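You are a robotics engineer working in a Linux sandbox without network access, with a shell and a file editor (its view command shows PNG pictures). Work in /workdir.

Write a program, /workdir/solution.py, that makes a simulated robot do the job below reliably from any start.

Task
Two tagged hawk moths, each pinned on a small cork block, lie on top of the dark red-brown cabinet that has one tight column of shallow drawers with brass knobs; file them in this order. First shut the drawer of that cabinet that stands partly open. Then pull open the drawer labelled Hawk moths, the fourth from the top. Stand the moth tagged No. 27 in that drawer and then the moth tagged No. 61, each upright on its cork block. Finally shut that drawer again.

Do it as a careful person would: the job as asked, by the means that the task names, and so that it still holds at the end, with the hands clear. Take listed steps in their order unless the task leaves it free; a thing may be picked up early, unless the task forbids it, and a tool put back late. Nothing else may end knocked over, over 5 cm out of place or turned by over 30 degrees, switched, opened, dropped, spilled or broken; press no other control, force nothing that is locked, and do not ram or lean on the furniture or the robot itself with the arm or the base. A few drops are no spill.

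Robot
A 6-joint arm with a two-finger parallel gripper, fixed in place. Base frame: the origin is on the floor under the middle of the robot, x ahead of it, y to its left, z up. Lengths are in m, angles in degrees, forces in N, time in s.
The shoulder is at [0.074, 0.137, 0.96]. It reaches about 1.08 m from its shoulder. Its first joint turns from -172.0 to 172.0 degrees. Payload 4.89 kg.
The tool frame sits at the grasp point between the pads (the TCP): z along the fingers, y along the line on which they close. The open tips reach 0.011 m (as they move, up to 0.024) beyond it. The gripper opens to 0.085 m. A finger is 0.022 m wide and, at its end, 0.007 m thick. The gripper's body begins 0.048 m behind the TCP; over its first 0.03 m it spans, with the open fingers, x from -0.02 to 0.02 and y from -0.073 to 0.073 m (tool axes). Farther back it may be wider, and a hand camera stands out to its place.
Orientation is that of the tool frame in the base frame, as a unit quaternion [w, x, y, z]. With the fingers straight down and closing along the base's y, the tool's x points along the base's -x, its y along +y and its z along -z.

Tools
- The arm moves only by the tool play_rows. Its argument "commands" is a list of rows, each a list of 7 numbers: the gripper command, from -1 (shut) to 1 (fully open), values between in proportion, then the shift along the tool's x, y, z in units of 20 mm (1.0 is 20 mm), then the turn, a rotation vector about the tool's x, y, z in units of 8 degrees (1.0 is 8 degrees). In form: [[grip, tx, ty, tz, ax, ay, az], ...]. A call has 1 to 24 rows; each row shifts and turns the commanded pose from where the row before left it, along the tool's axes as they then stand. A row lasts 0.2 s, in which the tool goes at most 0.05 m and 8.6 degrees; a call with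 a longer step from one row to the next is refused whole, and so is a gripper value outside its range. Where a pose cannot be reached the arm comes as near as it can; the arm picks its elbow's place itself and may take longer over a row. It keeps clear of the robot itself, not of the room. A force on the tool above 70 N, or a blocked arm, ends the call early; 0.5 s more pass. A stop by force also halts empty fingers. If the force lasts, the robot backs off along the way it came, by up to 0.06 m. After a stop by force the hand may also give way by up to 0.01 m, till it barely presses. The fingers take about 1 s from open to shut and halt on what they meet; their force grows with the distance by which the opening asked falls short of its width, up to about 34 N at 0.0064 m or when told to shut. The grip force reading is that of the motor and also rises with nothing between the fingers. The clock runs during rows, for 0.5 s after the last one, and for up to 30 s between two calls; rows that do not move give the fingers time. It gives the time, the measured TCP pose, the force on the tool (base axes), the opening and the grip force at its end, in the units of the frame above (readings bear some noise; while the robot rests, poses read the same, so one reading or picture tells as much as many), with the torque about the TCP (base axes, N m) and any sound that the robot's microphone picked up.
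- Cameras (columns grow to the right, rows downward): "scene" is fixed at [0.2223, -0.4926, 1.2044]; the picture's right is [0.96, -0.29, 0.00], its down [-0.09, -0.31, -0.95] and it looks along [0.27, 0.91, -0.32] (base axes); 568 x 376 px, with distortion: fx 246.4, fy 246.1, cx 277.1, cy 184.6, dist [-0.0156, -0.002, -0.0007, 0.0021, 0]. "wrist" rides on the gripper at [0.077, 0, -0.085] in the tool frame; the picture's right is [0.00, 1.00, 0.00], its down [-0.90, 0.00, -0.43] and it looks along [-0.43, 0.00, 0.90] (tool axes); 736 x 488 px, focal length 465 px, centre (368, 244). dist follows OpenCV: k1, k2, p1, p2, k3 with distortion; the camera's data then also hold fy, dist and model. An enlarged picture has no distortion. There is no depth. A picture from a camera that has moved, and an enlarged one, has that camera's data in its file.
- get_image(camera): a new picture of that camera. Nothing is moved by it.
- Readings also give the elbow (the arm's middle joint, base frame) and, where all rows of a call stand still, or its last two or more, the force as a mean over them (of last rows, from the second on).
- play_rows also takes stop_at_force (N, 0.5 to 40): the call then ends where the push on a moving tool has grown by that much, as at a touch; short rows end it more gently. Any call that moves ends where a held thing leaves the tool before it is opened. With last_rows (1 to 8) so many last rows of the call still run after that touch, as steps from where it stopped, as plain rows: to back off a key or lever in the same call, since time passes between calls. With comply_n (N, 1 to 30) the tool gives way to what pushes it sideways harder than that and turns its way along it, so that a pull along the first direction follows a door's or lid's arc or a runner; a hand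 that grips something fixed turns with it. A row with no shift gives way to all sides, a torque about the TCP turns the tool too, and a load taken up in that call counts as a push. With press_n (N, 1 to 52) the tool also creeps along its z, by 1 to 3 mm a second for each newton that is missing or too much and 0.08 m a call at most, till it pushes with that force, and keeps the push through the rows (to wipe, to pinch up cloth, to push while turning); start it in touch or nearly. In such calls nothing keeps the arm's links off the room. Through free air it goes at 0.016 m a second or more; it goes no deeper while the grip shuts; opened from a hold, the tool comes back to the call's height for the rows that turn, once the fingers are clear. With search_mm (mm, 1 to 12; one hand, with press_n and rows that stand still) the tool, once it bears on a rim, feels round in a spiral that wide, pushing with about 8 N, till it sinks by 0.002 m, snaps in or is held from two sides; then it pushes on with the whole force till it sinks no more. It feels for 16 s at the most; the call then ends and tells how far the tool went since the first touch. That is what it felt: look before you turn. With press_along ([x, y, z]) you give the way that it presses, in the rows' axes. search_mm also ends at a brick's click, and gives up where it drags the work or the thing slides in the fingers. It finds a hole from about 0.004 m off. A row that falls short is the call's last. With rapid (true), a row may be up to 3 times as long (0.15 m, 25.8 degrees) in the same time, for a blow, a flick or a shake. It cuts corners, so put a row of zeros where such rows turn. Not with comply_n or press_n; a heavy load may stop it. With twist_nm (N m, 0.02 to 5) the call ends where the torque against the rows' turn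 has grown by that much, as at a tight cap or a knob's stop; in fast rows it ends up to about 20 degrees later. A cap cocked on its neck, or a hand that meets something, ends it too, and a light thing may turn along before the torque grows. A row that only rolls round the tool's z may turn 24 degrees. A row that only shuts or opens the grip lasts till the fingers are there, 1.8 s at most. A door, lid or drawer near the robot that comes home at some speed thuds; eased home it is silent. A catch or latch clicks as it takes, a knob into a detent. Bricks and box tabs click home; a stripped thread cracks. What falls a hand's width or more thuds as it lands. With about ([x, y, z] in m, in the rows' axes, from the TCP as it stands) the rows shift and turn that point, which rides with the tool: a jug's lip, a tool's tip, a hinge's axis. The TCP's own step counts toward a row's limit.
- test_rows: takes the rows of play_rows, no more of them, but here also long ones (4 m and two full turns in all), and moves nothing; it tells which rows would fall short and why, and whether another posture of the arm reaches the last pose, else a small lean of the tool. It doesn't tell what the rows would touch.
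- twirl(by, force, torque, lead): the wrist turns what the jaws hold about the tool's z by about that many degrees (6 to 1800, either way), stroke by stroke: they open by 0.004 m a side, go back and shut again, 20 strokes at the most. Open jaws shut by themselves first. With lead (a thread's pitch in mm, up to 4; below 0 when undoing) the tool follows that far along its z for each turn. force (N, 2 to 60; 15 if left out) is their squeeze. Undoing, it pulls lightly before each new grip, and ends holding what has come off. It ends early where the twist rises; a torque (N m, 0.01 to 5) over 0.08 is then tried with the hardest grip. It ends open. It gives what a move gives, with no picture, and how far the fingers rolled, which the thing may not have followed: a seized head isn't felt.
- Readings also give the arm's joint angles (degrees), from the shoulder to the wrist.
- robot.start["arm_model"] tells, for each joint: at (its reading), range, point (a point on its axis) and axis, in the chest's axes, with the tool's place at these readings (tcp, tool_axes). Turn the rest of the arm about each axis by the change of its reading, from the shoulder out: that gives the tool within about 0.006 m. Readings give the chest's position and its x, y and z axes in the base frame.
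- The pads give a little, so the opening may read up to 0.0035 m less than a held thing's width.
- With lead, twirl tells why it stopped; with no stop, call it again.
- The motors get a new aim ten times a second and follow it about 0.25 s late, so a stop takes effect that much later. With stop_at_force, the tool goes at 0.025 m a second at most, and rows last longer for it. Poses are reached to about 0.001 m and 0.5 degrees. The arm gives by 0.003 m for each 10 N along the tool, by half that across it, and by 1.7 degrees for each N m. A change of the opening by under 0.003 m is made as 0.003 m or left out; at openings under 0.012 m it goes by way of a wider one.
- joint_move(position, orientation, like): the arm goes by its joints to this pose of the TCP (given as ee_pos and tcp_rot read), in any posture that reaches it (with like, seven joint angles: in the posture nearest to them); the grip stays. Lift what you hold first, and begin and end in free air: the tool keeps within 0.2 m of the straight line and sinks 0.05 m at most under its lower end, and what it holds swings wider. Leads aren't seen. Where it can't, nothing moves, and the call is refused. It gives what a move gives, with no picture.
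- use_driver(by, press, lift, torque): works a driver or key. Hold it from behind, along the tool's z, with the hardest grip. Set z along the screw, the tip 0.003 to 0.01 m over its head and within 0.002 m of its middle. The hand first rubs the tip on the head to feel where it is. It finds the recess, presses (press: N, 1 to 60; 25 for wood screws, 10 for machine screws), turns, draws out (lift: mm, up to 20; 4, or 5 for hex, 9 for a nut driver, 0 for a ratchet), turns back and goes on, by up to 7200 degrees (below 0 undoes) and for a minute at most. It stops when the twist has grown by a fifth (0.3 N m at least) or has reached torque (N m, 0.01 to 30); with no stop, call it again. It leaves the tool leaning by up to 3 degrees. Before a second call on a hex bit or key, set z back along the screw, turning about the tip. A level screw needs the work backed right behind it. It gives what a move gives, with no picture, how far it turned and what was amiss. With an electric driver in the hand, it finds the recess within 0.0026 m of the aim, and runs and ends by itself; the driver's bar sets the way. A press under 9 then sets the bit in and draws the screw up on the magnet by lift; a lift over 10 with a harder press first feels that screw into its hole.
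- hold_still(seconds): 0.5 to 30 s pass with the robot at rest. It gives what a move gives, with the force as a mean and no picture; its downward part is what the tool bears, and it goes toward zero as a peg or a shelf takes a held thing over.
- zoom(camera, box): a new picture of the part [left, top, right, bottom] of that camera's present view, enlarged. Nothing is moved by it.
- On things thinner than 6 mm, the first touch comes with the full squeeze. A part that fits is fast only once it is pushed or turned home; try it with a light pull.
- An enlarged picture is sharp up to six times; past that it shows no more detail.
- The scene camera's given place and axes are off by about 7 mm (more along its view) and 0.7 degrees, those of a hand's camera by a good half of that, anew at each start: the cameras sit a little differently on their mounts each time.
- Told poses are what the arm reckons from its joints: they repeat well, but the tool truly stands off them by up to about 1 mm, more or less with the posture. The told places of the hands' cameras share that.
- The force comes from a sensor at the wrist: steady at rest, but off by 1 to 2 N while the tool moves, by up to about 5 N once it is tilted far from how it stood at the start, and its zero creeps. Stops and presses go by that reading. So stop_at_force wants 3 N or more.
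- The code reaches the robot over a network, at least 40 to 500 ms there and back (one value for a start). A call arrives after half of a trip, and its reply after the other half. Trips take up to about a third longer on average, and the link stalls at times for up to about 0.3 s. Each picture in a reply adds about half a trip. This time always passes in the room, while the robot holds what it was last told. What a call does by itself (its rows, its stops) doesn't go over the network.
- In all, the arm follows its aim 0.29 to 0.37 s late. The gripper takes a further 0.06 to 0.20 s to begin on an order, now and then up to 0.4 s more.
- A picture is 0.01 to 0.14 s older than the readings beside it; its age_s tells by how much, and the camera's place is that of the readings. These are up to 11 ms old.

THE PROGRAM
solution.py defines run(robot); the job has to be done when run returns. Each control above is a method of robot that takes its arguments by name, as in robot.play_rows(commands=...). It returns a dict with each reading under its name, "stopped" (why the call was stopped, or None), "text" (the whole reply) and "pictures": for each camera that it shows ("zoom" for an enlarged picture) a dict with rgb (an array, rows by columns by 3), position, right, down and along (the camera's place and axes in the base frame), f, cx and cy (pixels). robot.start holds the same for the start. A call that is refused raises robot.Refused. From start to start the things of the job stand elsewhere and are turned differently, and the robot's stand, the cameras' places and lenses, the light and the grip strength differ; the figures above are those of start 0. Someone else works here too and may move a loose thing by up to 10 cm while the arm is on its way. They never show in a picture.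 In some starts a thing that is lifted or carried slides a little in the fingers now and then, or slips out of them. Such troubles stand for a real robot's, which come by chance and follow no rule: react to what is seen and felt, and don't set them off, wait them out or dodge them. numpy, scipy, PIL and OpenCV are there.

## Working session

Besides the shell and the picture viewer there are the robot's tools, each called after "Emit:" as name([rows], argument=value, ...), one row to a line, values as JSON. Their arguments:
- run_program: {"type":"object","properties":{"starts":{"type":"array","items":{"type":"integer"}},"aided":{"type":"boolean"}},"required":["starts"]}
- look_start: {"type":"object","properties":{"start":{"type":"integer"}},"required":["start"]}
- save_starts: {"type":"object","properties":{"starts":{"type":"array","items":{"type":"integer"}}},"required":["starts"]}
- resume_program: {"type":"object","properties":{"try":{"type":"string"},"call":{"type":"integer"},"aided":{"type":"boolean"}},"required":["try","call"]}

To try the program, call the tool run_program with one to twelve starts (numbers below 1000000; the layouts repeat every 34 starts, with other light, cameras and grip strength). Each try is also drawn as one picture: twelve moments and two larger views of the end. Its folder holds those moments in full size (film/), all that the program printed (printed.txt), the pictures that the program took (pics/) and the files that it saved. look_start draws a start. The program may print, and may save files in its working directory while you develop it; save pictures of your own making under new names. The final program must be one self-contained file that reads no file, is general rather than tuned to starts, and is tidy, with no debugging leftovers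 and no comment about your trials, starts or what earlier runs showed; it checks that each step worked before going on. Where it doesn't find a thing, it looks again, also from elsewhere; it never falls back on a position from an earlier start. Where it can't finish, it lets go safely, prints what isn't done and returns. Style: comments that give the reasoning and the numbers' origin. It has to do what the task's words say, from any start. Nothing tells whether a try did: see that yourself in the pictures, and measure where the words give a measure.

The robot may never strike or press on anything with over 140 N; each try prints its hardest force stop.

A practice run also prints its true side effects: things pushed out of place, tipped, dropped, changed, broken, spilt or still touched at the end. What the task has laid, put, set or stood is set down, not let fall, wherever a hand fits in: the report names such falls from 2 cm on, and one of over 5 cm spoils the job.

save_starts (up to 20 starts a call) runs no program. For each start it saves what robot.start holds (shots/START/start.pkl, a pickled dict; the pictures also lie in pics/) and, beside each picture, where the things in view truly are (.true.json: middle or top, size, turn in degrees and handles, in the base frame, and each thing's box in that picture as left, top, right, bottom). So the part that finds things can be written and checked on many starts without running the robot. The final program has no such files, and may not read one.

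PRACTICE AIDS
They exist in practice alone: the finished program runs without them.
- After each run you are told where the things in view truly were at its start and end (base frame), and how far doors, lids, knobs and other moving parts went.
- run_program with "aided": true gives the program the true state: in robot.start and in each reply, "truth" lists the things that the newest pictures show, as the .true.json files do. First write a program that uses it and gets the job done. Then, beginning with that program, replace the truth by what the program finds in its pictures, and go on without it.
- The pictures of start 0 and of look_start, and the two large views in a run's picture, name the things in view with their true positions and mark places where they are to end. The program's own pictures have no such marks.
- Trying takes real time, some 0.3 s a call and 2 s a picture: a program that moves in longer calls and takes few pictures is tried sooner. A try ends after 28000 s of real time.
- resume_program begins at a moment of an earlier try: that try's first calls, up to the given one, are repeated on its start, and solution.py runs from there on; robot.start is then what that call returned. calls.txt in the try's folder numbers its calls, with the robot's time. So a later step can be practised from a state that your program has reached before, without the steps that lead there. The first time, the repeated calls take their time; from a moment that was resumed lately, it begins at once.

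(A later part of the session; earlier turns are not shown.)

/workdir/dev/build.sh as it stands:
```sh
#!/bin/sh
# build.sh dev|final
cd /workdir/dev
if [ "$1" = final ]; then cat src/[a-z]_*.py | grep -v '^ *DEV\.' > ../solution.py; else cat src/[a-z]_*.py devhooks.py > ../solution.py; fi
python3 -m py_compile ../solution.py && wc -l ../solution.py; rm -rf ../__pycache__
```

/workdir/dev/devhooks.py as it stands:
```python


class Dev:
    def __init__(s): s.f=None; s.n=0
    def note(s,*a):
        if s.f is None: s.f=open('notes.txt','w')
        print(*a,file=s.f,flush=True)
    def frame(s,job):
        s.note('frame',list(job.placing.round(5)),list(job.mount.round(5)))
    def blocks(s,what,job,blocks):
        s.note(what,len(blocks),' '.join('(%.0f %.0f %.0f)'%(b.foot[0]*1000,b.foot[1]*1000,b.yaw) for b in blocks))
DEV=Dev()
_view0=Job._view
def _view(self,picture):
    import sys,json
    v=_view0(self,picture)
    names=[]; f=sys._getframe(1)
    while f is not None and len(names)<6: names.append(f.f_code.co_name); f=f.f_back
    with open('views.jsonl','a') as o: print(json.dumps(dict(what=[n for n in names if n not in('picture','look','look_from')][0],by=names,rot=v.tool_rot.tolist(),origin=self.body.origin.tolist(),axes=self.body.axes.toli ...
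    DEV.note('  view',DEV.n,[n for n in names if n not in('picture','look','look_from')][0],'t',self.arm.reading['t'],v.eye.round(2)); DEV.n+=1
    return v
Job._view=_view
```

```bash
cd /workdir; cat dev/src/f_see.py
```

```text
# ---------------------------------------------------------------- seeing the cabinet

LABELS = LABEL_AT + DRAWER_Z[:, None] * UP


def pale_patches(view):
    """Both ends, in pixels, of each small pale patch on dark red-brown wood.

    In the blue channel the labels are several times as bright as wood and brass."""
    blue = cv2.GaussianBlur(view.rgb[..., 2], (0, 0), 0.6)
    ground = cv2.morphologyEx(cv2.blur(blue, (3, 3)), cv2.MORPH_OPEN, np.ones((41, 41)))
    pale = (blue > 1.6 * ground + 8) & (blue > 0.55 * ground + 0.45 * cv2.dilate(blue, np.ones((7, 7))))
    count, numbers, stats, _ = cv2.connectedComponentsWithStats(pale.astype(np.uint8))
    patches = []
    for number in np.flatnonzero((stats[:, 4] > 20) & (stats[:, 4] < 6000)):
        left, top, width, height = stats[number, :4]
        area = np.s_[max(top - 5, 0):top + height + 5, max(left - 5, 0):left + width + 5]
        patch = filled(numbers[area] == number)
        rim = cv2.dilate(patch, np.ones((9, 9))) > cv2.dilate(patch, np.ones((5, 5)))
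        around, within = (np.median(view.rgb[area][part], axis=0) for part in (rim, patch > 0))
        if around[0] > 1.25 * around[1] and within[1] > 2 * around[1] and within[2] > 0.55 * within[0]:
            middle, way, (length, _) = long_axis(patch)
            patches.append(middle + [area[1].start, area[0].start] + np.outer([-0.5, 0.5], length * way))
    return np.array(patches).reshape(-1, 2, 2)


def filled(mask):
    """The convex hull of a mask: it closes the lettering in a label."""
    hull = cv2.convexHull(cv2.findNonZero(mask.astype(np.uint8)))
    return cv2.fillConvexPoly(np.zeros(mask.shape, np.uint8), hull, 1)


def long_axis(mask):
    """Middle, direction and size of the rectangle that has the mask's moments."""
    pixels = np.argwhere(mask)[:, ::-1]
    spread, ways = np.linalg.eigh(np.cov(pixels.T))
    return pixels.mean(axis=0), ways[:, 1] * np.copysign(1, ways[0, 1]), np.sqrt(12 * np.abs(spread[::-1]))


def find_cabinet(view):
    """The cabinet's x, y and turn in the base frame, roughly, or None.

    Each patch is tried as each drawer's label.  The right choice puts five or more
    patches of a label's length at the drawers' heights, one over the other."""
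    patches = pale_patches(view)
    middles = patches.mean(axis=1)
    best, most = None, 4.5
    for middle, z in itertools.product(middles, LABELS[:, 2]):
        spot = view.at_height(middle, z)
        column = view.project(spot + (LABELS[:, 2:] - z) * UP)
        pitch = np.linalg.norm(np.gradient(column, axis=0), axis=1)
        apart = np.linalg.norm(column[:, None] - middles, axis=-1)
        ends = view.at_height(patches[apart.argmin(axis=1)], LABELS[:, 2:])
        spans = ends[:, 1] - ends[:, 0]
        miss = apart.min(axis=1) / (0.15 * pitch + 1e-9)
        hit = (miss < 1) & (np.abs(np.linalg.norm(spans, axis=1) / LABEL_SIZE[0] - 1) < 0.3)
        score = np.sum(1 - 0.5 * miss[hit] ** 2)
        if score > most and (spot - view.eye) @ view.axes[:, 2] > 0:
            best, most = (ends[hit].mean(axis=(0, 1)), spans[hit]), score
    if best is None:
        return None
    spot, spans = best
    outs = np.cross(UP, spans)
    out = unit(np.median(outs * np.sign(outs @ (view.eye - spot))[:, None], axis=0))
    along = np.cross(out, UP)
    origin = spot - LABEL_AT[0] * along - LABEL_AT[1] * out
    return np.array([*origin[:2], np.degrees(np.arctan2(along[1], along[0]))])


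def trace_label(view, middle):
    """Two points on the middle line of a label near that place, in pixels, or None."""
    step = 0.0004
    points = sheet(middle, ALONG, -UP, (0.115, 0.056), step)
    blue = view.colours(points)[..., 2]
    dark, light = np.percentile(blue, [30, 88])
    count, numbers, stats, _ = cv2.connectedComponentsWithStats((blue > 0.6 * dark + 0.4 * light).astype(np.uint8))
    if count < 2:
        return None
    centre, way, size = long_axis(filled(numbers == 1 + np.argmax(stats[1:, 4])))
    if np.any(np.abs(size * step - LABEL_SIZE) > [0.004, 0.005]):
        return None     # partly hidden, or not as far away as that place
    ends = step * (centre + np.outer([-0.5, 0.5], LABEL_SIZE[0] / step * way))
    return view.project(points[0, 0] + ends[:, :1] * ALONG - ends[:, 1:] * UP)


def read_fronts(view, doubt):
    """For each drawer whose label shows: how far out it is, and the label's traced ends.

    The doubt is how far the cabinet may be from where it is believed to be."""
    fronts = {}
    for middle in pale_patches(view).mean(axis=1):
        places = view.at_height(middle, LABELS[:, 2])
        aside, out, _ = (places - LABELS).T
        possible = np.flatnonzero((np.abs(aside) < doubt) & (out > -2 * doubt) & (out < TRAVEL + doubt))
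        for index in possible[np.argsort(np.abs(out[possible]))]:       # shut is likelier than open
            ends = trace_label(view, places[index])
            if ends is not None:
                fronts[index] = view.at_height(ends.mean(axis=0), LABELS[index, 2])[1] - LABEL_AT[1], ends
                break
    return fronts


def frame_of(placing):
    """Origin and axes from x, y and turn."""
    return np.array([*placing[:2], 0]), turn_about(UP, placing[2])


def calibrate(views, placing, mount, doubt):
    """Refine the cabinet's placing and the camera's mount on the shut drawers' labels.

    The camera sits about 0.004 m and 0.4 degrees off its told place; views with the
    hand rolled differently tell that apart from where the cabinet is."""
    sights = []
    for view in views:
        fronts = read_fronts(view.place(*frame_of(placing), mount), doubt)
        sights += [(view, LABELS[index] + np.outer([-0.5, 0.5], LABEL_SIZE[0] * ALONG), ends)
                   for index, (out, ends) in fronts.items() if abs(out) < 2 * doubt]

    def misfit(guess):
        for view in views:
            view.place(*frame_of(guess[:3]), guess[3:])
        pixels = [(view.project(points) - ends).ravel() / 0.4 for view, points, ends in sights]
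        return np.concatenate(pixels + [guess[3:6] / 0.004, guess[6:] / 0.35])

    if len(sights) < 4:
        return None
    fit = least_squares(misfit, np.r_[placing, mount], loss="soft_l1", f_scale=2.0, x_scale="jac")
    misfit(fit.x)
    return fit.x[:3], fit.x[3:]


# ---------------------------------------------------------------- seeing the moths

# In a specimen's own frame: the abdomen and hind wings, and bare cork around them.
PINK_PARTS = np.array([(0, -0.010, WING_Z), (0, -0.005, WING_Z), (0.007, -0.003, WING_Z), (-0.007, -0.003, WING_Z)])
CORK_PARTS = np.array([(x, y, BLOCK[2]) for x in (-0.02, 0.02) for y in (-0.016, 0, 0.016)])


def pinkness(colours):
    """About 0 for cork and pine and 0.15 for a moth's pink, in light or shade."""
    red, green, blue = np.moveaxis(colours, -1, 0)
    return np.minimum((red + blue - 2 * green) / (red + green + blue + 12), 0.17)


def level_sheet(area, z, step):
    """Points over an area (x0, x1, y0, y1) at a height."""
    return sheet(np.array([np.mean(area[:2]), np.mean(area[2:]), z]), ALONG, OUT, np.diff(area)[::2], step)


def likely_blocks(view, area, z):
    """Rough poses of specimens standing at that height, from their colours alone.

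    The cabinet's wood is nearly as pink as the moths, so it takes all of this: pink on
    the moth, none on the cork around it, and about as much light on both."""
    step = 0.0015
    feet = level_sheet(np.add(area, [-0.03, 0.03, -0.03, 0.03]), z, step)
    layers = []
    for parts in (PINK_PARTS, CORK_PARTS):
        colours = cv2.GaussianBlur(view.colours(feet + parts[0, 2] * UP), (0, 0), 0.8)
        layers.append((np.stack([pinkness(colours), np.log(colours.sum(axis=-1) + 12)]), parts))
    yaws, scores = np.arange(0, 360, 12.0), []
    for axes in turn_about(UP, yaws):
        moth, cork = (np.array([np.roll(layer, -np.round(axes @ part / step).astype(int)[:2], axis=(2, 1))
                                for part in parts]) for layer, parts in layers)
        lit_alike = np.abs(moth[:, 1].mean(axis=0) - cork[:, 1].mean(axis=0)) < 0.7
        scores.append(lit_alike * (moth[:, 0].min(axis=0) - cork[:, 0].max(axis=0)))
    score, yaw = np.max(scores, axis=0), yaws[np.argmax(scores, axis=0)]
    peaks = (score > 0.055) & (score == cv2.dilate(score, np.ones((15, 15))))
    return [Block(foot, turn) for foot, turn in zip(feet[peaks], yaw[peaks])]


def edge_contrast(view, feet, yaws, reach):
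    """For each trial pose of a block: how strongly the picture changes across its edges.

    These are the four edges of its top and the lower edges of the sides in view."""
    outward = turn_about(UP, (yaws[:, None] + [0, 90, 180, 270]).ravel())[:, :, 0].reshape(-1, 4, 3)
    middles = feet[:, None] + outward * BLOCK[[0, 1, 0, 1], None] / 2
    along = np.cross(UP, outward) * BLOCK[[1, 0, 1, 0], None]
    lower = middles[:, :, None] + np.linspace(-0.44, 0.44, 12)[:, None] * along[:, :, None]
    edges = np.stack([lower + BLOCK[2] * UP, lower], axis=1)
    across = reach * outward[:, None, :, None]
    inner, outer = (np.log(view.colours((edges + way).reshape(len(feet), -1, 3)) + 6) for way in (-across, across))
    # Thirds of an edge count apart, as the ground may change along it; the root keeps
    # one strong edge from outweighing the others.
    change = np.sqrt(np.linalg.norm((inner - outer).reshape(-1, 2, 4, 3, 4, 3).mean(axis=4), axis=-1)).mean(axis=3)
    shows = np.clip(dot(unit(view.eye - middles), outward) / 0.1, 0, 1)
    sides = change[:, 0] + shows * np.maximum(change[:, 1] - 0.25, 0)
    return sides.mean(axis=1), sides.min(axis=1)


def fit_block(view, block, turns=20):
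    """Fit a block's edges within 0.008 m and so many degrees of a rough pose."""
    foot, yaw = block
    for step, spins, reach in ((0.002, np.arange(-turns, turns + 1, 4), 0.0015), (0.0005, np.arange(-4, 5), 0.0008)):
        dx, dy, spin = combinations(np.arange(-4, 5), np.arange(-4, 5), spins)
        feet, yaws = foot + step * np.column_stack([dx, dy, 0 * dx]), yaw + spin
        score, faintest = edge_contrast(view, feet, yaws, reach)
        best = np.argmax(score)
        foot, yaw = feet[best], yaws[best]
    return Block(foot, wrap(yaw)), faintest[best]


def pink_toward_tail(view, block):
    """How much pinker the moth's tail half is than its head half; needs a steep view."""
    ways = np.swapaxes(turn_about(UP, block.yaw + np.array([0, 180])), 1, 2)
    tail, head = pinkness(view.colours(block.foot + PINK_PARTS @ ways)).mean(axis=1)
    return tail - head


def facing_right(view, block):
    """A block's edges fit both ways round; the pink tells which it is."""
    return Block(block.foot, wrap(block.yaw + 180 * (pink_toward_tail(view, block) < 0)))


def moths_on_top(view):
    """The pink specimens that stand on the cabinet, in full view."""
    found = []
    for rough in likely_blocks(view, (-HALF_WIDTH, HALF_WIDTH, BACK_Y, FRONT_Y), TOP_Z):
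        block, faintest = fit_block(view, Block(rough.foot - 0.003 * block_axes(rough)[:, 1], rough.yaw))
        block = facing_right(view, block)
        # Cork on the dark top shows 0.7 or more on every side, other things 0.6 at most.
        if faintest > 0.65 and pink_toward_tail(view, block) > 0.075 and unit(view.eye - block.foot)[2] > 0.68:
            found.append(block)
    return found


def specimens_in_drawer(view, area, z):
    """All specimens on a drawer's floor: pink or grey, a moth is bluer than cork and pine."""
    step = 0.0015
    feet = level_sheet(area, z, step)
    colours = cv2.GaussianBlur(view.colours(feet + WING_Z * UP), (0, 0), 1.0)
    blueness = np.log((colours[..., 2] + 6) / (colours[..., 1] + 6))
    spot = cv2.GaussianBlur(blueness, (0, 0), 2.5) - cv2.GaussianBlur(blueness, (0, 0), 10)
    peaks = (spot > 0.07) & (spot == cv2.dilate(spot, np.ones((47, 47))))
    return [facing_right(view, fit_block(view, Block(foot, 0.0), 88)[0]) for foot in feet[peaks]]


# The tags' lettering at 0.4 mm a character: "No.", then each number of TAG_ORDER.
LETTERING = """
    .++++.....+++.................... ..................... .....++.+............
    ..+###....+#..................... ..................... ....++..++...........
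    ...++#+....+..................... ..................... ...+#...+#...........
    ...+.##....+..................... ..................... ...##....+...........
    ...+.+#+...+....++++++........... ....+.+#+...#######.. ...##.........++#....
    ...+..##...+...+#...+#+.......... ...#...##+.+#######.. ..+##..++.....+##....
    ...+..+##..+...##....##.......... ..+#...+#+..#....++.. ..+##...+#.....##+...
    ...+...##+.+..+#+....##.......... ...+...##........+... ..+##...+#+....+#+...
    ...+....##++..+#+....##.......... .......#+.......++... ..+#+....##....+#+...
    ...+....+##+..+#+....##.......... ......++.......+#.... ..+#+....##....+#+...
    ...+.....##+...#+....##.......... .....+.........#+.... ...##...+#+....+#+...
    ..++.....+##...##....#+...+#+.... ....++..+#+....#..... ...+#...+#+....##+...
    ..+#+.....#+....#+..+#....##+.... ...#######+...+#..... ....#+..++.....##+...
    ..++.............+++......++..... ...+++++++....##..... .....+++.......+++...
    ................................. ..............##..... .....................
    ................................. ..............##..... .....................
"""


def tag_corners(block):
    x, z = combinations([-0.013, 0.013], [0.002, 0.010])
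    return block.foot + np.column_stack([x, np.full(4, -BLOCK[1] / 2 - 0.001), z]) @ block_axes(block).T


def read_tag(view, block):
    """The number on a specimen's tag, or None if it is not plainly one of the two."""
    rows = [[[".+#".index(mark) for mark in word] for word in line.split()] for line in LETTERING.strip().split("\n")]
    prefix, *numbers = (np.array(word, np.float32) for word in zip(*rows))
    texts = [cv2.GaussianBlur(cv2.resize(np.hstack([prefix, number]), None, fx=2, fy=2), (0, 0), 1.2)
             for number in numbers]
    best, digits = 0.55, None
    # Seen at a slant, a degree's error in the block's turn tilts the writing by several.
    for yaw in block.yaw + np.arange(-3, 3.1, 0.75):
        face = sheet(tag_corners(block).mean(axis=0), turn_about(UP, yaw)[:, 0], -UP, (0.04, 0.028), 0.0002)
        light = np.log(cv2.GaussianBlur(view.colours(face).sum(axis=-1), (0, 0), 0.8) + 10)
        ink = cv2.morphologyEx(light, cv2.MORPH_CLOSE, np.ones((9, 9))) - light
        for text in texts:
            _, match, _, (left, top) = cv2.minMaxLoc(cv2.matchTemplate(ink, text, cv2.TM_CCOEFF_NORMED))
            if match > best:
                best, digits = match, ink[top:top + len(text), left:left + text.shape[1]][:, 2 * prefix.shape[1]:]
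    if digits is None:
        return None
    matches = [np.corrcoef(digits.ravel(), text[:, 2 * prefix.shape[1]:].ravel())[0, 1] for text in texts]
    return TAG_ORDER[np.argmax(matches)] if max(matches) > max(0.55, min(matches) + 0.25) else None
```

```bash
cd /workdir; cat dev/src/g_job.py
```

```text
# ---------------------------------------------------------------- the job

OPEN = TRAVEL - 0.011       # pulled out this far, a drawer is just short of its stop
AJAR = 0.0025               # the pictures tell a drawer's opening to about 0.001 m
KNOB_GAP = 0.046            # 0.012 m to spare on each side of a knob
FILING_Z = DRAWER_Z[HAWK_MOTHS] - FLOOR_DROP


def same_place(a, b, within=0.012):
    return np.linalg.norm(a.foot - b.foot) < within


def corners_of(area, z):
    return np.array([(x, y, z) for x in area[:2] for y in area[2:]])


class Job:
    def __init__(self, robot):
        self.robot, self.arm = robot, Arm(robot)
        self.body = self.arm.body
        self.placing, self.mount = None, np.zeros(6)
        self.label_views = []
        self.openings = np.zeros(len(DRAWER_Z))
        self.waiting = list(TAG_ORDER)      # tags of the moths still to be filed
        self.last_seen = {}                 # their blocks, by tag
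        self.collection = None              # the specimens that belong in the open drawer

    # ------------------------------------------------------------ looking

    def obstacles(self, blocks=None):
        """What to keep clear of; with blocks given, these stand in for the loose things."""
        things = cabinet_obstacles(self.openings)
        if self.openings[HAWK_MOTHS] > AJAR:
            things["collection"] = box(-INSIDE_X, INSIDE_X, FRONT_Y, FRONT_Y + self.openings[HAWK_MOTHS],
                                       FILING_Z, FILING_Z + PIN_Z)
        if blocks is not None:
            del things["loose things"]
            things.pop("collection", None)
            things.update({("block", i): block_obstacle(block) for i, block in enumerate(blocks)})
        return things

    def picture(self):
        self.arm.rest()
        return self._view(self.robot.get_image(camera="wrist")["pictures"]["wrist"])

    def _view(self, picture):
        view = View(picture, self.body.axes @ self.arm.pose()[1])
        return view.place(self.body.origin, self.body.axes, self.mount)

    def enlarged(self, view, points):
        """A sharper picture of the points in the present view; it is sharp up to six times."""
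        size = np.array(view.rgb.shape[1::-1])
        pixels = view.project(points)
        span = size * np.clip(np.max(np.ptp(pixels, axis=0) / size), 1 / 6, 1)
        corner = np.clip((pixels.min(axis=0) + pixels.max(axis=0) - span) / 2, 0, size - span)
        part = [int(v) for v in (*corner, *(corner + span))]
        return self._view(self.robot.zoom(camera="wrist", box=part)["pictures"]["zoom"])

    def look(self, points, eyes, costs, roll=None, obstacles=None):
        """A picture of the points from the best eye in reach, or None."""
        obstacles = obstacles or self.obstacles()
        joints = plan_view(self.arm, obstacles, points, eyes, costs, roll) if len(eyes) else None
        if joints is None:
            return None
        self.arm.go(joints, obstacles)
        self.arm.set_gap(FULL_GAP)
        return self.picture()

    def look_from(self, eye, points, roll=None, obstacles=None):
        """A picture of the points from as near to the eye as the arm can come, or None."""
        eyes = eye + np.column_stack(combinations(*3 * [np.arange(-0.14, 0.15, 0.07)]))
        eyes = eyes[in_line_of_sight(eyes, points.mean(axis=0)[None], {"chamber": FURNITURE["chamber"]})]
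        return self.look(points, eyes, 4 * np.linalg.norm(eyes - eye, axis=1), roll, obstacles)

    # ------------------------------------------------------------ the cabinet

    def find_cabinet(self):
        """Look around with the arm drawn in, where the hand is above all furniture."""
        bases = [self.arm.joints()[0], -45, 0, 45, -90, 90]
        for bend, aside in ((98, 0), (110, -18), (88, 15)):     # 52, 40 and 62 degrees below the level
            for base in bases:
                self.arm.go(np.array([base + aside, -14.0, 98, bend - 2, 90, 0]), {})
                view = self.picture()
                placing = find_cabinet(view)
                if placing is not None and self.study_fronts(view, placing):
                    return
        raise Trouble("the cabinet is not to be seen")

    def study_fronts(self, first_view, placing):
        """Fix the cabinet's frame from three nearer views; False if they do not bear it out."""
        self.placing, self.label_views = placing, [first_view]
        self.body.origin, self.body.axes = frame_of(placing)
        # As yet any drawer may be out, and the cabinet may be 0.03 m from where it seems.
        obstacles = {name: thing + [0, 0, 0, 0.02, 0.02, 0, 0] for name, thing in FURNITURE.items()}
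        obstacles["drawers"] = box(-0.30, 0.30, FRONT_Y, TRAVEL + 0.03, 0, TOP_Z)
        column = np.vstack([LABELS[[0, 6]], LABELS[2] + 0.15 * OUT])
        points = np.vstack([column - 0.05 * ALONG, column + 0.05 * ALONG])
        for eye, roll in (((-0.03, 0.40, 1.02), 0), ((0.08, 0.44, 1.02), -80), ((-0.08, 0.26, 1.03), 80)):
            view = self.look_from(np.array(eye), points, roll, obstacles)
            if view is not None:
                self.label_views.append(view)
        if len(self.label_views) > 2 and self.recalibrate(0.025) and self.recalibrate(0.008):
            self.note_openings(self.label_views[1:])
            return True
        self.body.origin, self.body.axes, self.mount = np.zeros(3), np.eye(3), np.zeros(6)
        return False

    def recalibrate(self, doubt):
        result = calibrate(self.label_views, self.placing, self.mount, doubt)
        if result is not None:
            self.placing, self.mount = result
            self.body.origin, self.body.axes = frame_of(self.placing)
        return result is not None

    def note_openings(self, views):
        """Take the drawers' openings from their labels; gives the drawers that were seen."""
        seen = {}
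        for view in views:
            for index, (out, _) in read_fronts(view, 0.008).items():
                seen.setdefault(index, []).append(out)
        for index, outs in seen.items():
            self.openings[index] = np.median(outs) if np.median(outs) > AJAR else 0.0
        DEV.note("openings", {int(k): round(1000 * np.median(v), 1) for k, v in seen.items() if k < 4 or abs(np.median(v)) > 0.002})
        return seen

    def check_drawer(self, index):
        """See how far out a drawer is, after moving it."""
        label = LABELS[index] + self.openings[index] * OUT
        column = np.vstack([label, LABELS[[0, index]]])
        points = np.vstack([column - 0.05 * ALONG, column + 0.05 * ALONG])
        for offset in ((-0.12, 0.26, 0.20), (-0.04, 0.20, 0.32), (-0.22, 0.24, 0.28)):
            view = self.look_from(label + offset, points)
            if view is not None and index in self.note_openings([view]):
                self.label_views.append(view)
                return
        raise Trouble(f"the label of drawer {index + 1} is not to be seen")

    def shut_drawer(self, index):
        """Ease a drawer home with the finger tips, harder only if it needs it."""
        arm = self.arm
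        for force in (12, 22, 38, 38):
            if self.openings[index] == 0:
                return
            stroke = plan_push(arm, index, self.openings, (self.openings[index], 0))
            if stroke is None:
                raise Trouble(f"drawer {index + 1} is out of reach")
            touch, back_off = stroke.pos + self.openings[index] * OUT, -0.05 * stroke.rot[:, 2]
            arm.set_gap(0)
            arm.go(self.body.joints(touch + back_off, stroke.rot), self.obstacles())
            arm.line(touch + 0.008 * OUT, stroke.rot)
            # The aim lies past home, so that the push ends by force.
            stopped = arm.line(stroke.pos - 0.008 * OUT, stop_at_force=force)
            self.openings[index] = max((arm.pose()[0] - stroke.pos) @ OUT, 0)
            DEV.note("pushed", index, stopped, round((arm.pose()[0] - stroke.pos) @ OUT, 4), arm.force().round(1))
            arm.shift(back_off)
            self.check_drawer(index)
        if self.openings[index]:
            raise Trouble(f"drawer {index + 1} does not go home")

    def shut_open_drawers(self):
        # From the top down, as an open drawer hides those under it.
        for _ in DRAWER_Z:
            if self.openings.any():
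                self.shut_drawer(int(np.flatnonzero(self.openings)[0]))
        self.recalibrate(0.008)
        DEV.frame(self)

    def open_drawer(self):
        arm, index = self.arm, HAWK_MOTHS
        for _ in range(4):
            stroke = plan_pull(arm, index, self.openings, (self.openings[index], OPEN), KNOB_GAP)
            if stroke is None:
                raise Trouble("the knob is out of reach")
            knob, back_off = stroke.pos + self.openings[index] * OUT, -0.05 * stroke.rot[:, 2]
            arm.set_gap(KNOB_GAP)
            arm.go(self.body.joints(knob + back_off, stroke.rot), self.obstacles())
            arm.settle(knob + back_off, stroke.rot)
            arm.line(knob, stop_at_force=5)
            arm.rest()
            unloaded = arm.force()
            arm.set_gap(0)
            while abs(arm.gap() - 2 * KNOB_RADIUS) < 0.005 and self.openings[index] < OPEN - 0.002:
                # Give way to most of any side load: the arm yields 0.15 mm a newton.
                aside = 0.0001 * (arm.force() - unloaded) * [1, 0, 1]
                stopped = arm.shift(min(OPEN - self.openings[index], 0.085) * OUT + aside, stop_at_force=35)
                self.openings[index] = max((arm.aimed_pose()[0] - stroke.pos) @ OUT, 0)
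                DEV.note("pull", round(self.openings[index], 3), stopped, (arm.force() - unloaded).round(1), arm.gap())
                if stopped:
                    break
            arm.set_gap(KNOB_GAP)
            arm.shift(back_off)
            self.check_drawer(index)
            if self.openings[index] > OPEN - 0.02:
                return
        raise Trouble("the Hawk moths drawer does not come out")

    # ------------------------------------------------------------ the moths

    def drawer_area(self):
        """Where the middle of a specimen can be in the open drawer, and be seen."""
        return -INSIDE_X + 0.018, INSIDE_X - 0.018, 0.005, INSIDE_Y + self.openings[HAWK_MOTHS] - 0.02

    def look_into_drawer(self, aside=0.0):
        area = self.drawer_area()
        view = self.look_from(np.array([aside - 0.03, 0.19, FILING_Z + 0.52]), corners_of(area, FILING_Z))
        if view is None:
            raise Trouble("there is no view into the drawer")
        blocks = specimens_in_drawer(view, area, FILING_Z)
        DEV.blocks("drawer", self, blocks)
        return view, blocks

    def find_moths(self):
        """The blocks of all moths that wait: on the cabinet, or dropped into the drawer."""
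        left, front = (-0.30, -0.12, -0.42, 0), (-0.28, 0.18, -0.12, 0)
        right, back = (0, 0.30, -0.14, 0), (-0.28, -0.04, -0.46, -0.28)
        found = []
        for area, offset in ((left, (-0.04, 0.06, 0.38)), (front, (0, 0.08, 0.33)), (None, None),
                             (right, (-0.06, 0.10, 0.30)), (back, (-0.12, 0.08, 0.32)),
                             (left, (-0.10, 0.15, 0.32)), (front, (-0.10, 0.14, 0.36))):
            if area is None:
                seen = [block for block in self.look_into_drawer()[1]
                        if not any(same_place(block, other, 0.025) for other in self.collection)]
            else:
                corners = corners_of(area, TOP_Z)
                view = self.look_from(corners.mean(axis=0) + offset, corners)
                seen = [] if view is None else moths_on_top(view)
            found += [block for block in seen if not any(same_place(block, other, 0.035) for other in found)]
            if len(found) == len(self.waiting):
                DEV.blocks("moths", self, found)
                return found
        raise Trouble(f"{len(found)} loose moths are to be seen instead of {len(self.waiting)}")

    def read(self, block, others):
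        """The number on a block's tag, or None if no view of it tells."""
        tag = tag_corners(block)
        eyes = eyes_around(tag.mean(axis=0), [0.18, 0.24, 0.30, 0.38], np.arange(0, 360, 15), np.arange(20, 81, 10))
        ways = eyes - tag.mean(axis=0)
        facing = unit(ways) @ -block_axes(block)[:, 1]
        usable = (facing > 0.15) & in_line_of_sight(eyes, tag, self.obstacles(others))
        # Near and square on is best; low views are a little awkward.
        costs = 0.6 * np.linalg.norm(ways, axis=1) / np.clip(facing, 0.01, 0.6) + 0.3 * (1 - unit(ways)[:, 2])
        around = block.foot + corners_of((-0.035, 0.035, -0.035, 0.035), BLOCK[2] / 2)
        for _ in range(2):
            view = self.look(around, eyes[usable], costs[usable])
            number = None if view is None else read_tag(self.enlarged(view, around), block)
            DEV.note("tag", number, view is not None)
            if number or view is None:
                return number
            usable &= np.linalg.norm(eyes - view.eye, axis=1) > 0.1
        return None

    def tell_apart(self, blocks):
        """The blocks by tag, or None.  Of two moths, one known is enough."""
        if len(blocks) == 1:
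            return {self.waiting[0]: blocks[0]}
        orders = [dict(zip(self.waiting, order)) for order in (blocks, blocks[::-1])]
        # One that stands just as it was last seen is the same one.
        for order in orders:
            if any(same_place(order[tag], old, 0.008) and abs(wrap(order[tag].yaw - old.yaw)) < 6
                   for tag, old in self.last_seen.items()):
                return order
        numbers = [self.read(blocks[0], blocks[1:]), self.read(blocks[1], blocks[:1])]
        fitting = [order for order in orders
                   if all(number is None or order[number] is block for number, block in zip(numbers, blocks))]
        return fitting[0] if len(fitting) == 1 else None

    def plan(self, block, others, onto_top):
        """How to bring a block to a free spot in the drawer or, tag outward, on the top."""
        obstacles = self.obstacles(others + self.collection)
        floor = "floor", HAWK_MOTHS
        if onto_top:
            support, z, yaws = "cabinet", TOP_Z, np.arange(120, 241, 30.0)
            xs, ys = np.arange(-0.24, 0.2, 0.02), np.arange(-0.2, -0.055, 0.01)
        else:
            support, z, yaws = floor, FILING_Z, np.arange(0, 360, 30.0)
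            xs, ys = np.arange(-0.22, 0.221, 0.02), np.arange(0.03, self.drawer_area()[3], 0.005)
        # Best like the rest of the collection, with the tag to the front; else square.
        spots = free_spots(xs, ys, z, yaws, 0.3 * (yaws != 180) + 0.3 * (yaws % 90 != 0), obstacles, support)
        transfer = plan_transfer(self.body, block, "cabinet" if block.foot[2] == TOP_Z else floor,
                                 spots, support, obstacles)
        if transfer is None:
            raise Trouble("the moth cannot be reached or has no free spot")
        return transfer

    def holds(self, grasp):
        """The pads give, so the opening reads up to 0.0035 m less than the block's width."""
        return -0.0045 < self.arm.gap() - grasp.width < 0.002

    def pick_up(self, block, others, grasp):
        arm = self.arm
        arm.set_gap(grasp.gap)
        arm.go(self.body.joints(grasp.before, grasp.rot), self.obstacles())
        arm.settle(grasp.before, grasp.rot)
        view = self.picture()
        now, faintest = fit_block(view, block)
        shift = now.foot - block.foot
        DEV.note("before", (shift * 1000).round(1), round(wrap(now.yaw - block.yaw), 1), "edge %.2f pink %.2f" % (faintest, pink_toward_tail(view, now)))
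        if np.linalg.norm(shift) > 0.005 or abs(wrap(now.yaw - block.yaw)) > 5 or faintest < 0.35:
            raise Trouble("the moth is not where it was")
        arm.line(grasp.pos + shift + 0.45 * (grasp.before - grasp.pos), speed=0.06)
        stopped = arm.line(grasp.pos + shift, stop_at_force=4)
        if np.linalg.norm(arm.pose()[0] - grasp.pos - shift) < 0.004:
            arm.set_gap(0)
            DEV.note("grasp", stopped, grasp.width, arm.gap(), arm.reading["grip_force"], arm.force().round(1))
            if self.holds(grasp):
                return
            arm.set_gap(grasp.gap)
        arm.line(grasp.before)
        raise Trouble("the fingers did not get round the block")

    def set_down(self, grasp, back_off):
        """Lower the block from just over its spot till it stands, let go and leave."""
        arm = self.arm
        level = arm.aimed_pose()[0] - HOVER * UP
        for force in (4, 7):        # a stop well above the spot may be the sensor's noise
            stopped = arm.line(level - 0.005 * UP, speed=0.015, stop_at_force=force)
            DEV.note("down", stopped, round(1000 * (arm.pose()[0] - level)[2], 1), arm.gap())
            if arm.pose()[0][2] - level[2] < 0.003:
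                break
        arm.set_gap(grasp.width + LET_GO)
        arm.shift(back_off, speed=0.08)

    def move_moth(self, block, others, onto_top=False):
        """Pick a specimen up and stand it on a free spot, which is returned."""
        arm = self.arm
        transfer = self.plan(block, others, onto_top)
        DEV.note("plan", "lean %.0f" % np.degrees(np.arccos(-transfer.grasp.rot[2, 2])), transfer.grasp.width, "spot", transfer.spot.foot.round(3), transfer.spot.yaw)
        self.pick_up(block, others, transfer.grasp)
        positions, rots = transfer.way
        stopped = arm.follow(positions[1:], rots[1:])
        DEV.note("carried", stopped, arm.gap())
        if stopped or not self.holds(transfer.grasp):
            raise Trouble("the moth slipped")
        self.set_down(transfer.grasp, transfer.back_off)
        return transfer.spot

    def file_moth(self, tag):
        for _ in range(8):
            try:
                if self.collection is None:
                    self.collection = self.look_into_drawer()[1]
                blocks = self.find_moths()
                self.last_seen = self.tell_apart(blocks) or {}
                if not self.last_seen:
                    self.move_moth(blocks[0], blocks[1:], onto_top=True)
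                    continue
                block = self.last_seen[tag]
                spot = self.move_moth(block, [other for other in blocks if other is not block])
                view, blocks = self.look_into_drawer()
                placed = [block for block in blocks if same_place(block, spot, 0.02)]
                if not placed:
                    raise Trouble("the moth is not on its spot")
                self.collection.append(placed[0])
                self.waiting.remove(tag)
                del self.last_seen[tag]
                return
            except Trouble as trouble:
                print(f"No. {tag}: {trouble}; looking again.")
                self.arm.set_gap(FULL_GAP)
        raise Trouble(f"No. {tag} could not be filed")


def run(robot):
    job = Job(robot)
    steps = [("find the cabinet", job.find_cabinet),
             ("shut the drawer that stands open", job.shut_open_drawers),
             ("open the Hawk moths drawer", job.open_drawer),
             *[(f"file No. {tag}", partial(job.file_moth, tag)) for tag in TAG_ORDER],
             ("shut the Hawk moths drawer", partial(job.shut_drawer, HAWK_MOTHS))]
    for number, (_, step) in enumerate(steps):
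        try:
            step()
        except (Trouble, robot.Refused) as trouble:
            print(f"Stopped: {trouble}.  Not done: {'; '.join(name for name, _ in steps[number:])}.")
            return
    print("Both moths are filed and the drawers are shut.")
```

```bash
cd /workdir; sh dev/build.sh dev
```

```text
1417 ../solution.py
```

Emit:
run_program(starts=[0])

```text
start 0: the program ran to its end; ended at 248 s after 112 calls; force stops 0; side effects: none; picture: runs/007_start0/film.png
truly, at the start (base frame, m): browns drawer middle [0.965, -0.003, 0.691], slid to 0.12 (shut 0.0, open 0.346); hawk moths drawer middle [1.05, -0.088, 0.625], slid to 0.0 (shut 0.0, open 0.346); pinned hawk moth middle [0.764, -0.153, 0.9], turned -112.0 degrees; pinned hawk moth middle [0.829, -0.228, 0.9], turned -54.0 degrees; relaxing chamber switch middle [0.916, -0.082, 0.947], turned to -0.0 degrees (shut 0.0, open 50.0)
truly, at the end (base frame, m): browns drawer middle [1.05, -0.088, 0.691], slid to -0.0 (shut 0.0, open 0.346); hawk moths drawer middle [1.05, -0.088, 0.625], slid to -0.0 (shut 0.0, open 0.346); pinned hawk moth middle [1.16, -0.114, 0.626], turned -45.0 degrees; relaxing chamber door middle [1.032, 0.008, 0.982], turned to 0.0 degrees (shut 0.0, open 110.0); relaxing chamber switch middle [0.916, -0.082, 0.947], turned to -0.0 degrees (shut 0.0, open 50.0); whites drawer middle [1.05, -0.088, 0.823], slid to 0.0 (shut 0.0, open 0.346); blues drawer middle [1.05, -0.088, 0.757], slid to 0.0 (shut 0.0, open 0.346); relaxing chamber middle [1.08, -0.09, 0.978], turned -135.0 degrees; coppers drawer middle [1.05, -0.088, 0.559], slid to 0.0 (shut 0.0, open 0.346)
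truly, parts that move: browns drawer slides from 0 (shut) to 346 (open) mm: 120 at the start, -0 to 120 on the way, -0 at the end; hawk moths drawer slides from 0 (shut) to 346 (open) mm: 0 at the start, 0 to 330.9 on the way, -0 at the end; relaxing chamber switch turns from 0 (shut) to 50 (open) degrees: -0 at the start, -0 to -0 on the way, -0 at the end; relaxing chamber door turns from 0 (shut) to 110 (open) degrees: 0 at the start, 0 to 0 on the way, 0 at the end; whites drawer slides from 0 (shut) to 346 (open) mm: 0 at the start, 0 to 0 on the way, 0 at the end; blues drawer slides from 0 (shut) to 346 (open) mm: 0 at the start, 0 to 0 on the way, 0 at the end; coppers drawer slides from 0 (shut) to 346 (open) mm: 0 at the start, 0 to 0 on the way, 0 at the end; ground beetles drawer slides from 0 (shut) to 346 (open) mm: 0 at the start, 0 to 0 on the way, 0 at the end
Both moths are filed and the drawers are shut.
```

View /workdir/runs/007_start0/film.png

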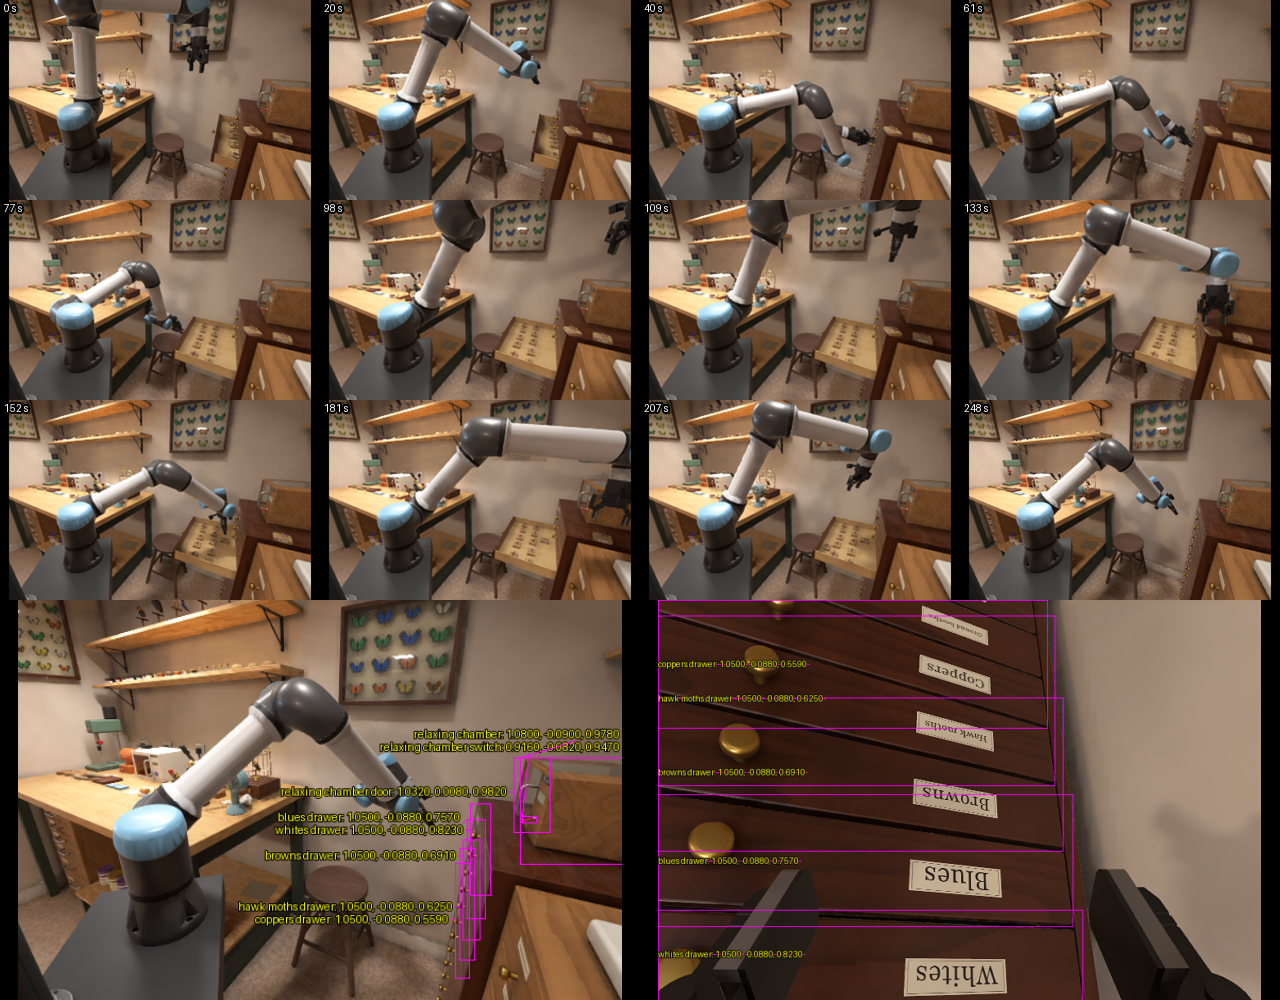

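```bash
cd /workdir; cat runs/007_start0/notes.txt; ls runs/007_start0 runs/007_start0/pics; cat dev/sheet.py
```

```text
  view 0 find_cabinet t 2.9 [0.41 0.1  1.26]
  view 1 study_fronts t 8.8 [-0.03  0.4   1.02]
  view 2 study_fronts t 14.8 [0.08 0.44 1.02]
  view 3 study_fronts t 24.5 [-0.08  0.26  1.03]
openings {2: np.float64(120.1), 1: np.float64(-0.1), 0: np.float64(-0.2)}
pushed 2 stopped in row 6: the force on the tool changed by as much as was asked; the commanded pose now lies on the row's line, as far along as the tool got 0.0 [ 0.   0.8 -0.9]
  view 4 check_drawer t 47.1 [0.04 0.24 0.91]
openings {0: np.float64(-2.3), 1: np.float64(-1.0), 2: np.float64(-0.5), 3: np.float64(-0.1)}
frame [np.float64(0.90884), np.float64(0.05356), np.float64(44.93671)] [np.float64(-0.00068), np.float64(0.00179), np.float64(0.00383), np.float64(-0.12679), np.float64(-0.41284), np.float64(0.07914)]
pull 0.085 None [ 2.6 -4.2 -0.5] 0.0216
pull 0.17 None [ 0.4 -4.5 -0.4] 0.0216
pull 0.255 None [-0.1 -4.   2.6] 0.0216
pull 0.335 None [-2.6 -4.3  0.4] 0.0216
  view 5 check_drawer t 85.9 [0.04 0.57 0.84]
openings {3: np.float64(330.3), 2: np.float64(-2.7), 1: np.float64(-4.2)}
  view 6 look_into_drawer t 92.5 [-0.03  0.19  1.13]
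drawer 11 (130 105 91) (-219 106 92) (-109 105 96) (0 108 174) (220 108 174) (-242 158 71) (131 200 -174) (-196 202 179) (-78 202 179) (22 206 -88) (222 202 -180)
  view 7 find_moths t 100.0 [-0.25 -0.08  1.34]
  view 8 find_moths t 106.1 [-0.05  0.16  1.21]
moths 2 (-255 -143 -99) (-249 -44 -157)
  view 9 read t 114.5 [-0.34 -0.08  1.05]
  view 10 enlarged t 114.5 [-0.34 -0.08  1.05]
tag 61 True
  view 11 read t 119.7 [-0.3   0.06  1.05]
  view 12 enlarged t 119.7 [-0.3   0.06  1.05]
tag 27 True
plan lean 15 0.048 spot [0.06  0.035 0.614] 270.0
  view 13 pick_up t 131.2 [-0.15 -0.    1.04]
before [-0.5  0.   0. ] 0.0 edge 0.60 pink 0.17
grasp None 0.048 0.048 33.1 [-1.5  0.9  0.2]
carried None 0.048
down stopped in row 6: the force on the tool changed by as much as was asked; the commanded pose now lies on the row's line, as far along as the tool got 0.1 0.048
  view 14 look_into_drawer t 163.1 [-0.03  0.19  1.13]
drawer 12 (60 36 -90) (-218 106 -87) (-110 106 -88) (119 106 88) (8 108 174) (220 108 174) (-242 159 -112) (127 203 96) (-196 202 179) (-82 202 -180) (22 206 -87) (222 203 -180)
  view 15 find_moths t 170.6 [-0.25 -0.08  1.34]
moths 1 (-255 -143 -99)
plan lean 0 0.056 spot [-0.14   0.26   0.614] 180.0
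  view 16 pick_up t 182.8 [-0.33 -0.13  1.06]
before [1.5 0.  0. ] 0.0 edge 1.28 pink 0.13
grasp None 0.056 0.0561 33.9 [-1.1  0.1  0.6]
carried None 0.0561
down stopped in row 6: the force on the tool changed by as much as was asked; the commanded pose now lies on the row's line, as far along as the tool got 0.7 0.0561
  view 17 look_into_drawer t 209.2 [-0.03  0.19  1.13]
drawer 13 (59 36 -90) (-219 105 -86) (-109 105 96) (122 110 -2) (0 108 174) (220 108 174) (-242 164 -24) (131 200 -174) (-196 202 179) (-78 203 -180) (19 202 -178) (222 203 -180) (-134 264 -89)
pushed 3 stopped in row 15: the force on the tool changed by as much as was asked; the commanded pose now lies on the row's line, as far along as the tool got -0.0004 [-0.5  2.6 -1.2]
  view 18 check_drawer t 247.1 [0.04 0.24 0.84]
openings {3: np.float64(-0.7), 2: np.float64(-1.2), 1: np.float64(-2.3)}
runs/007_start0:
calls.txt
film
film.png
notes.txt
pics
printed.txt
solution.py
views.jsonl

runs/007_start0/pics:
000_scene.json
000_scene.png
000_wrist.json
000_wrist.png
003_wrist.json
003_wrist.png
008_wrist.json
008_wrist.png
013_wrist.json
013_wrist.png
019_wrist.json
019_wrist.png
031_wrist.json
031_wrist.png
051_wrist.json
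051_wrist.png
056_wrist.json
056_wrist.png
061_wrist.json
061_wrist.png
066_wrist.json
066_wrist.png
072_wrist.json
072_wrist.png
073_zoom.json
073_zoom.png
078_wrist.json
078_wrist.png
079_zoom.json
079_zoom.png
085_wrist.json
085_wrist.png
102_wrist.json
102_wrist.png
107_wrist.json
107_wrist.png
113_wrist.json
113_wrist.png
127_wrist.json
127_wrist.png
139_wrist.json
139_wrist.png
import sys,glob,cv2,json
from util import tile
ims=[]
for d in sys.argv[2:]:
    for f in sorted(glob.glob(f'../runs/{d}/pics/*.png')):
        if '/000_' in f: continue
        im=cv2.imread(f); s=float(sys.argv[1]); im=cv2.resize(im,None,fx=s,fy=s,interpolation=cv2.INTER_AREA)
        cv2.putText(im,f.split('/')[-1][:-4],(3,14),0,0.5,(0,255,255)); ims.append(im)
cv2.imwrite('t.png',tile(ims,int(1900//ims[0].shape[1])))
```

```bash
cd /workdir/dev; python3 sheet.py 0.5 007_start0; python3 -c "
import cv2
im=cv2.imread('../runs/007_start0/pics/127_wrist.png'); cv2.imwrite('t2.png',cv2.resize(im,None,fx=2,fy=2,interpolation=cv2.INTER_CUBIC))"
```

```text
(no output)
```

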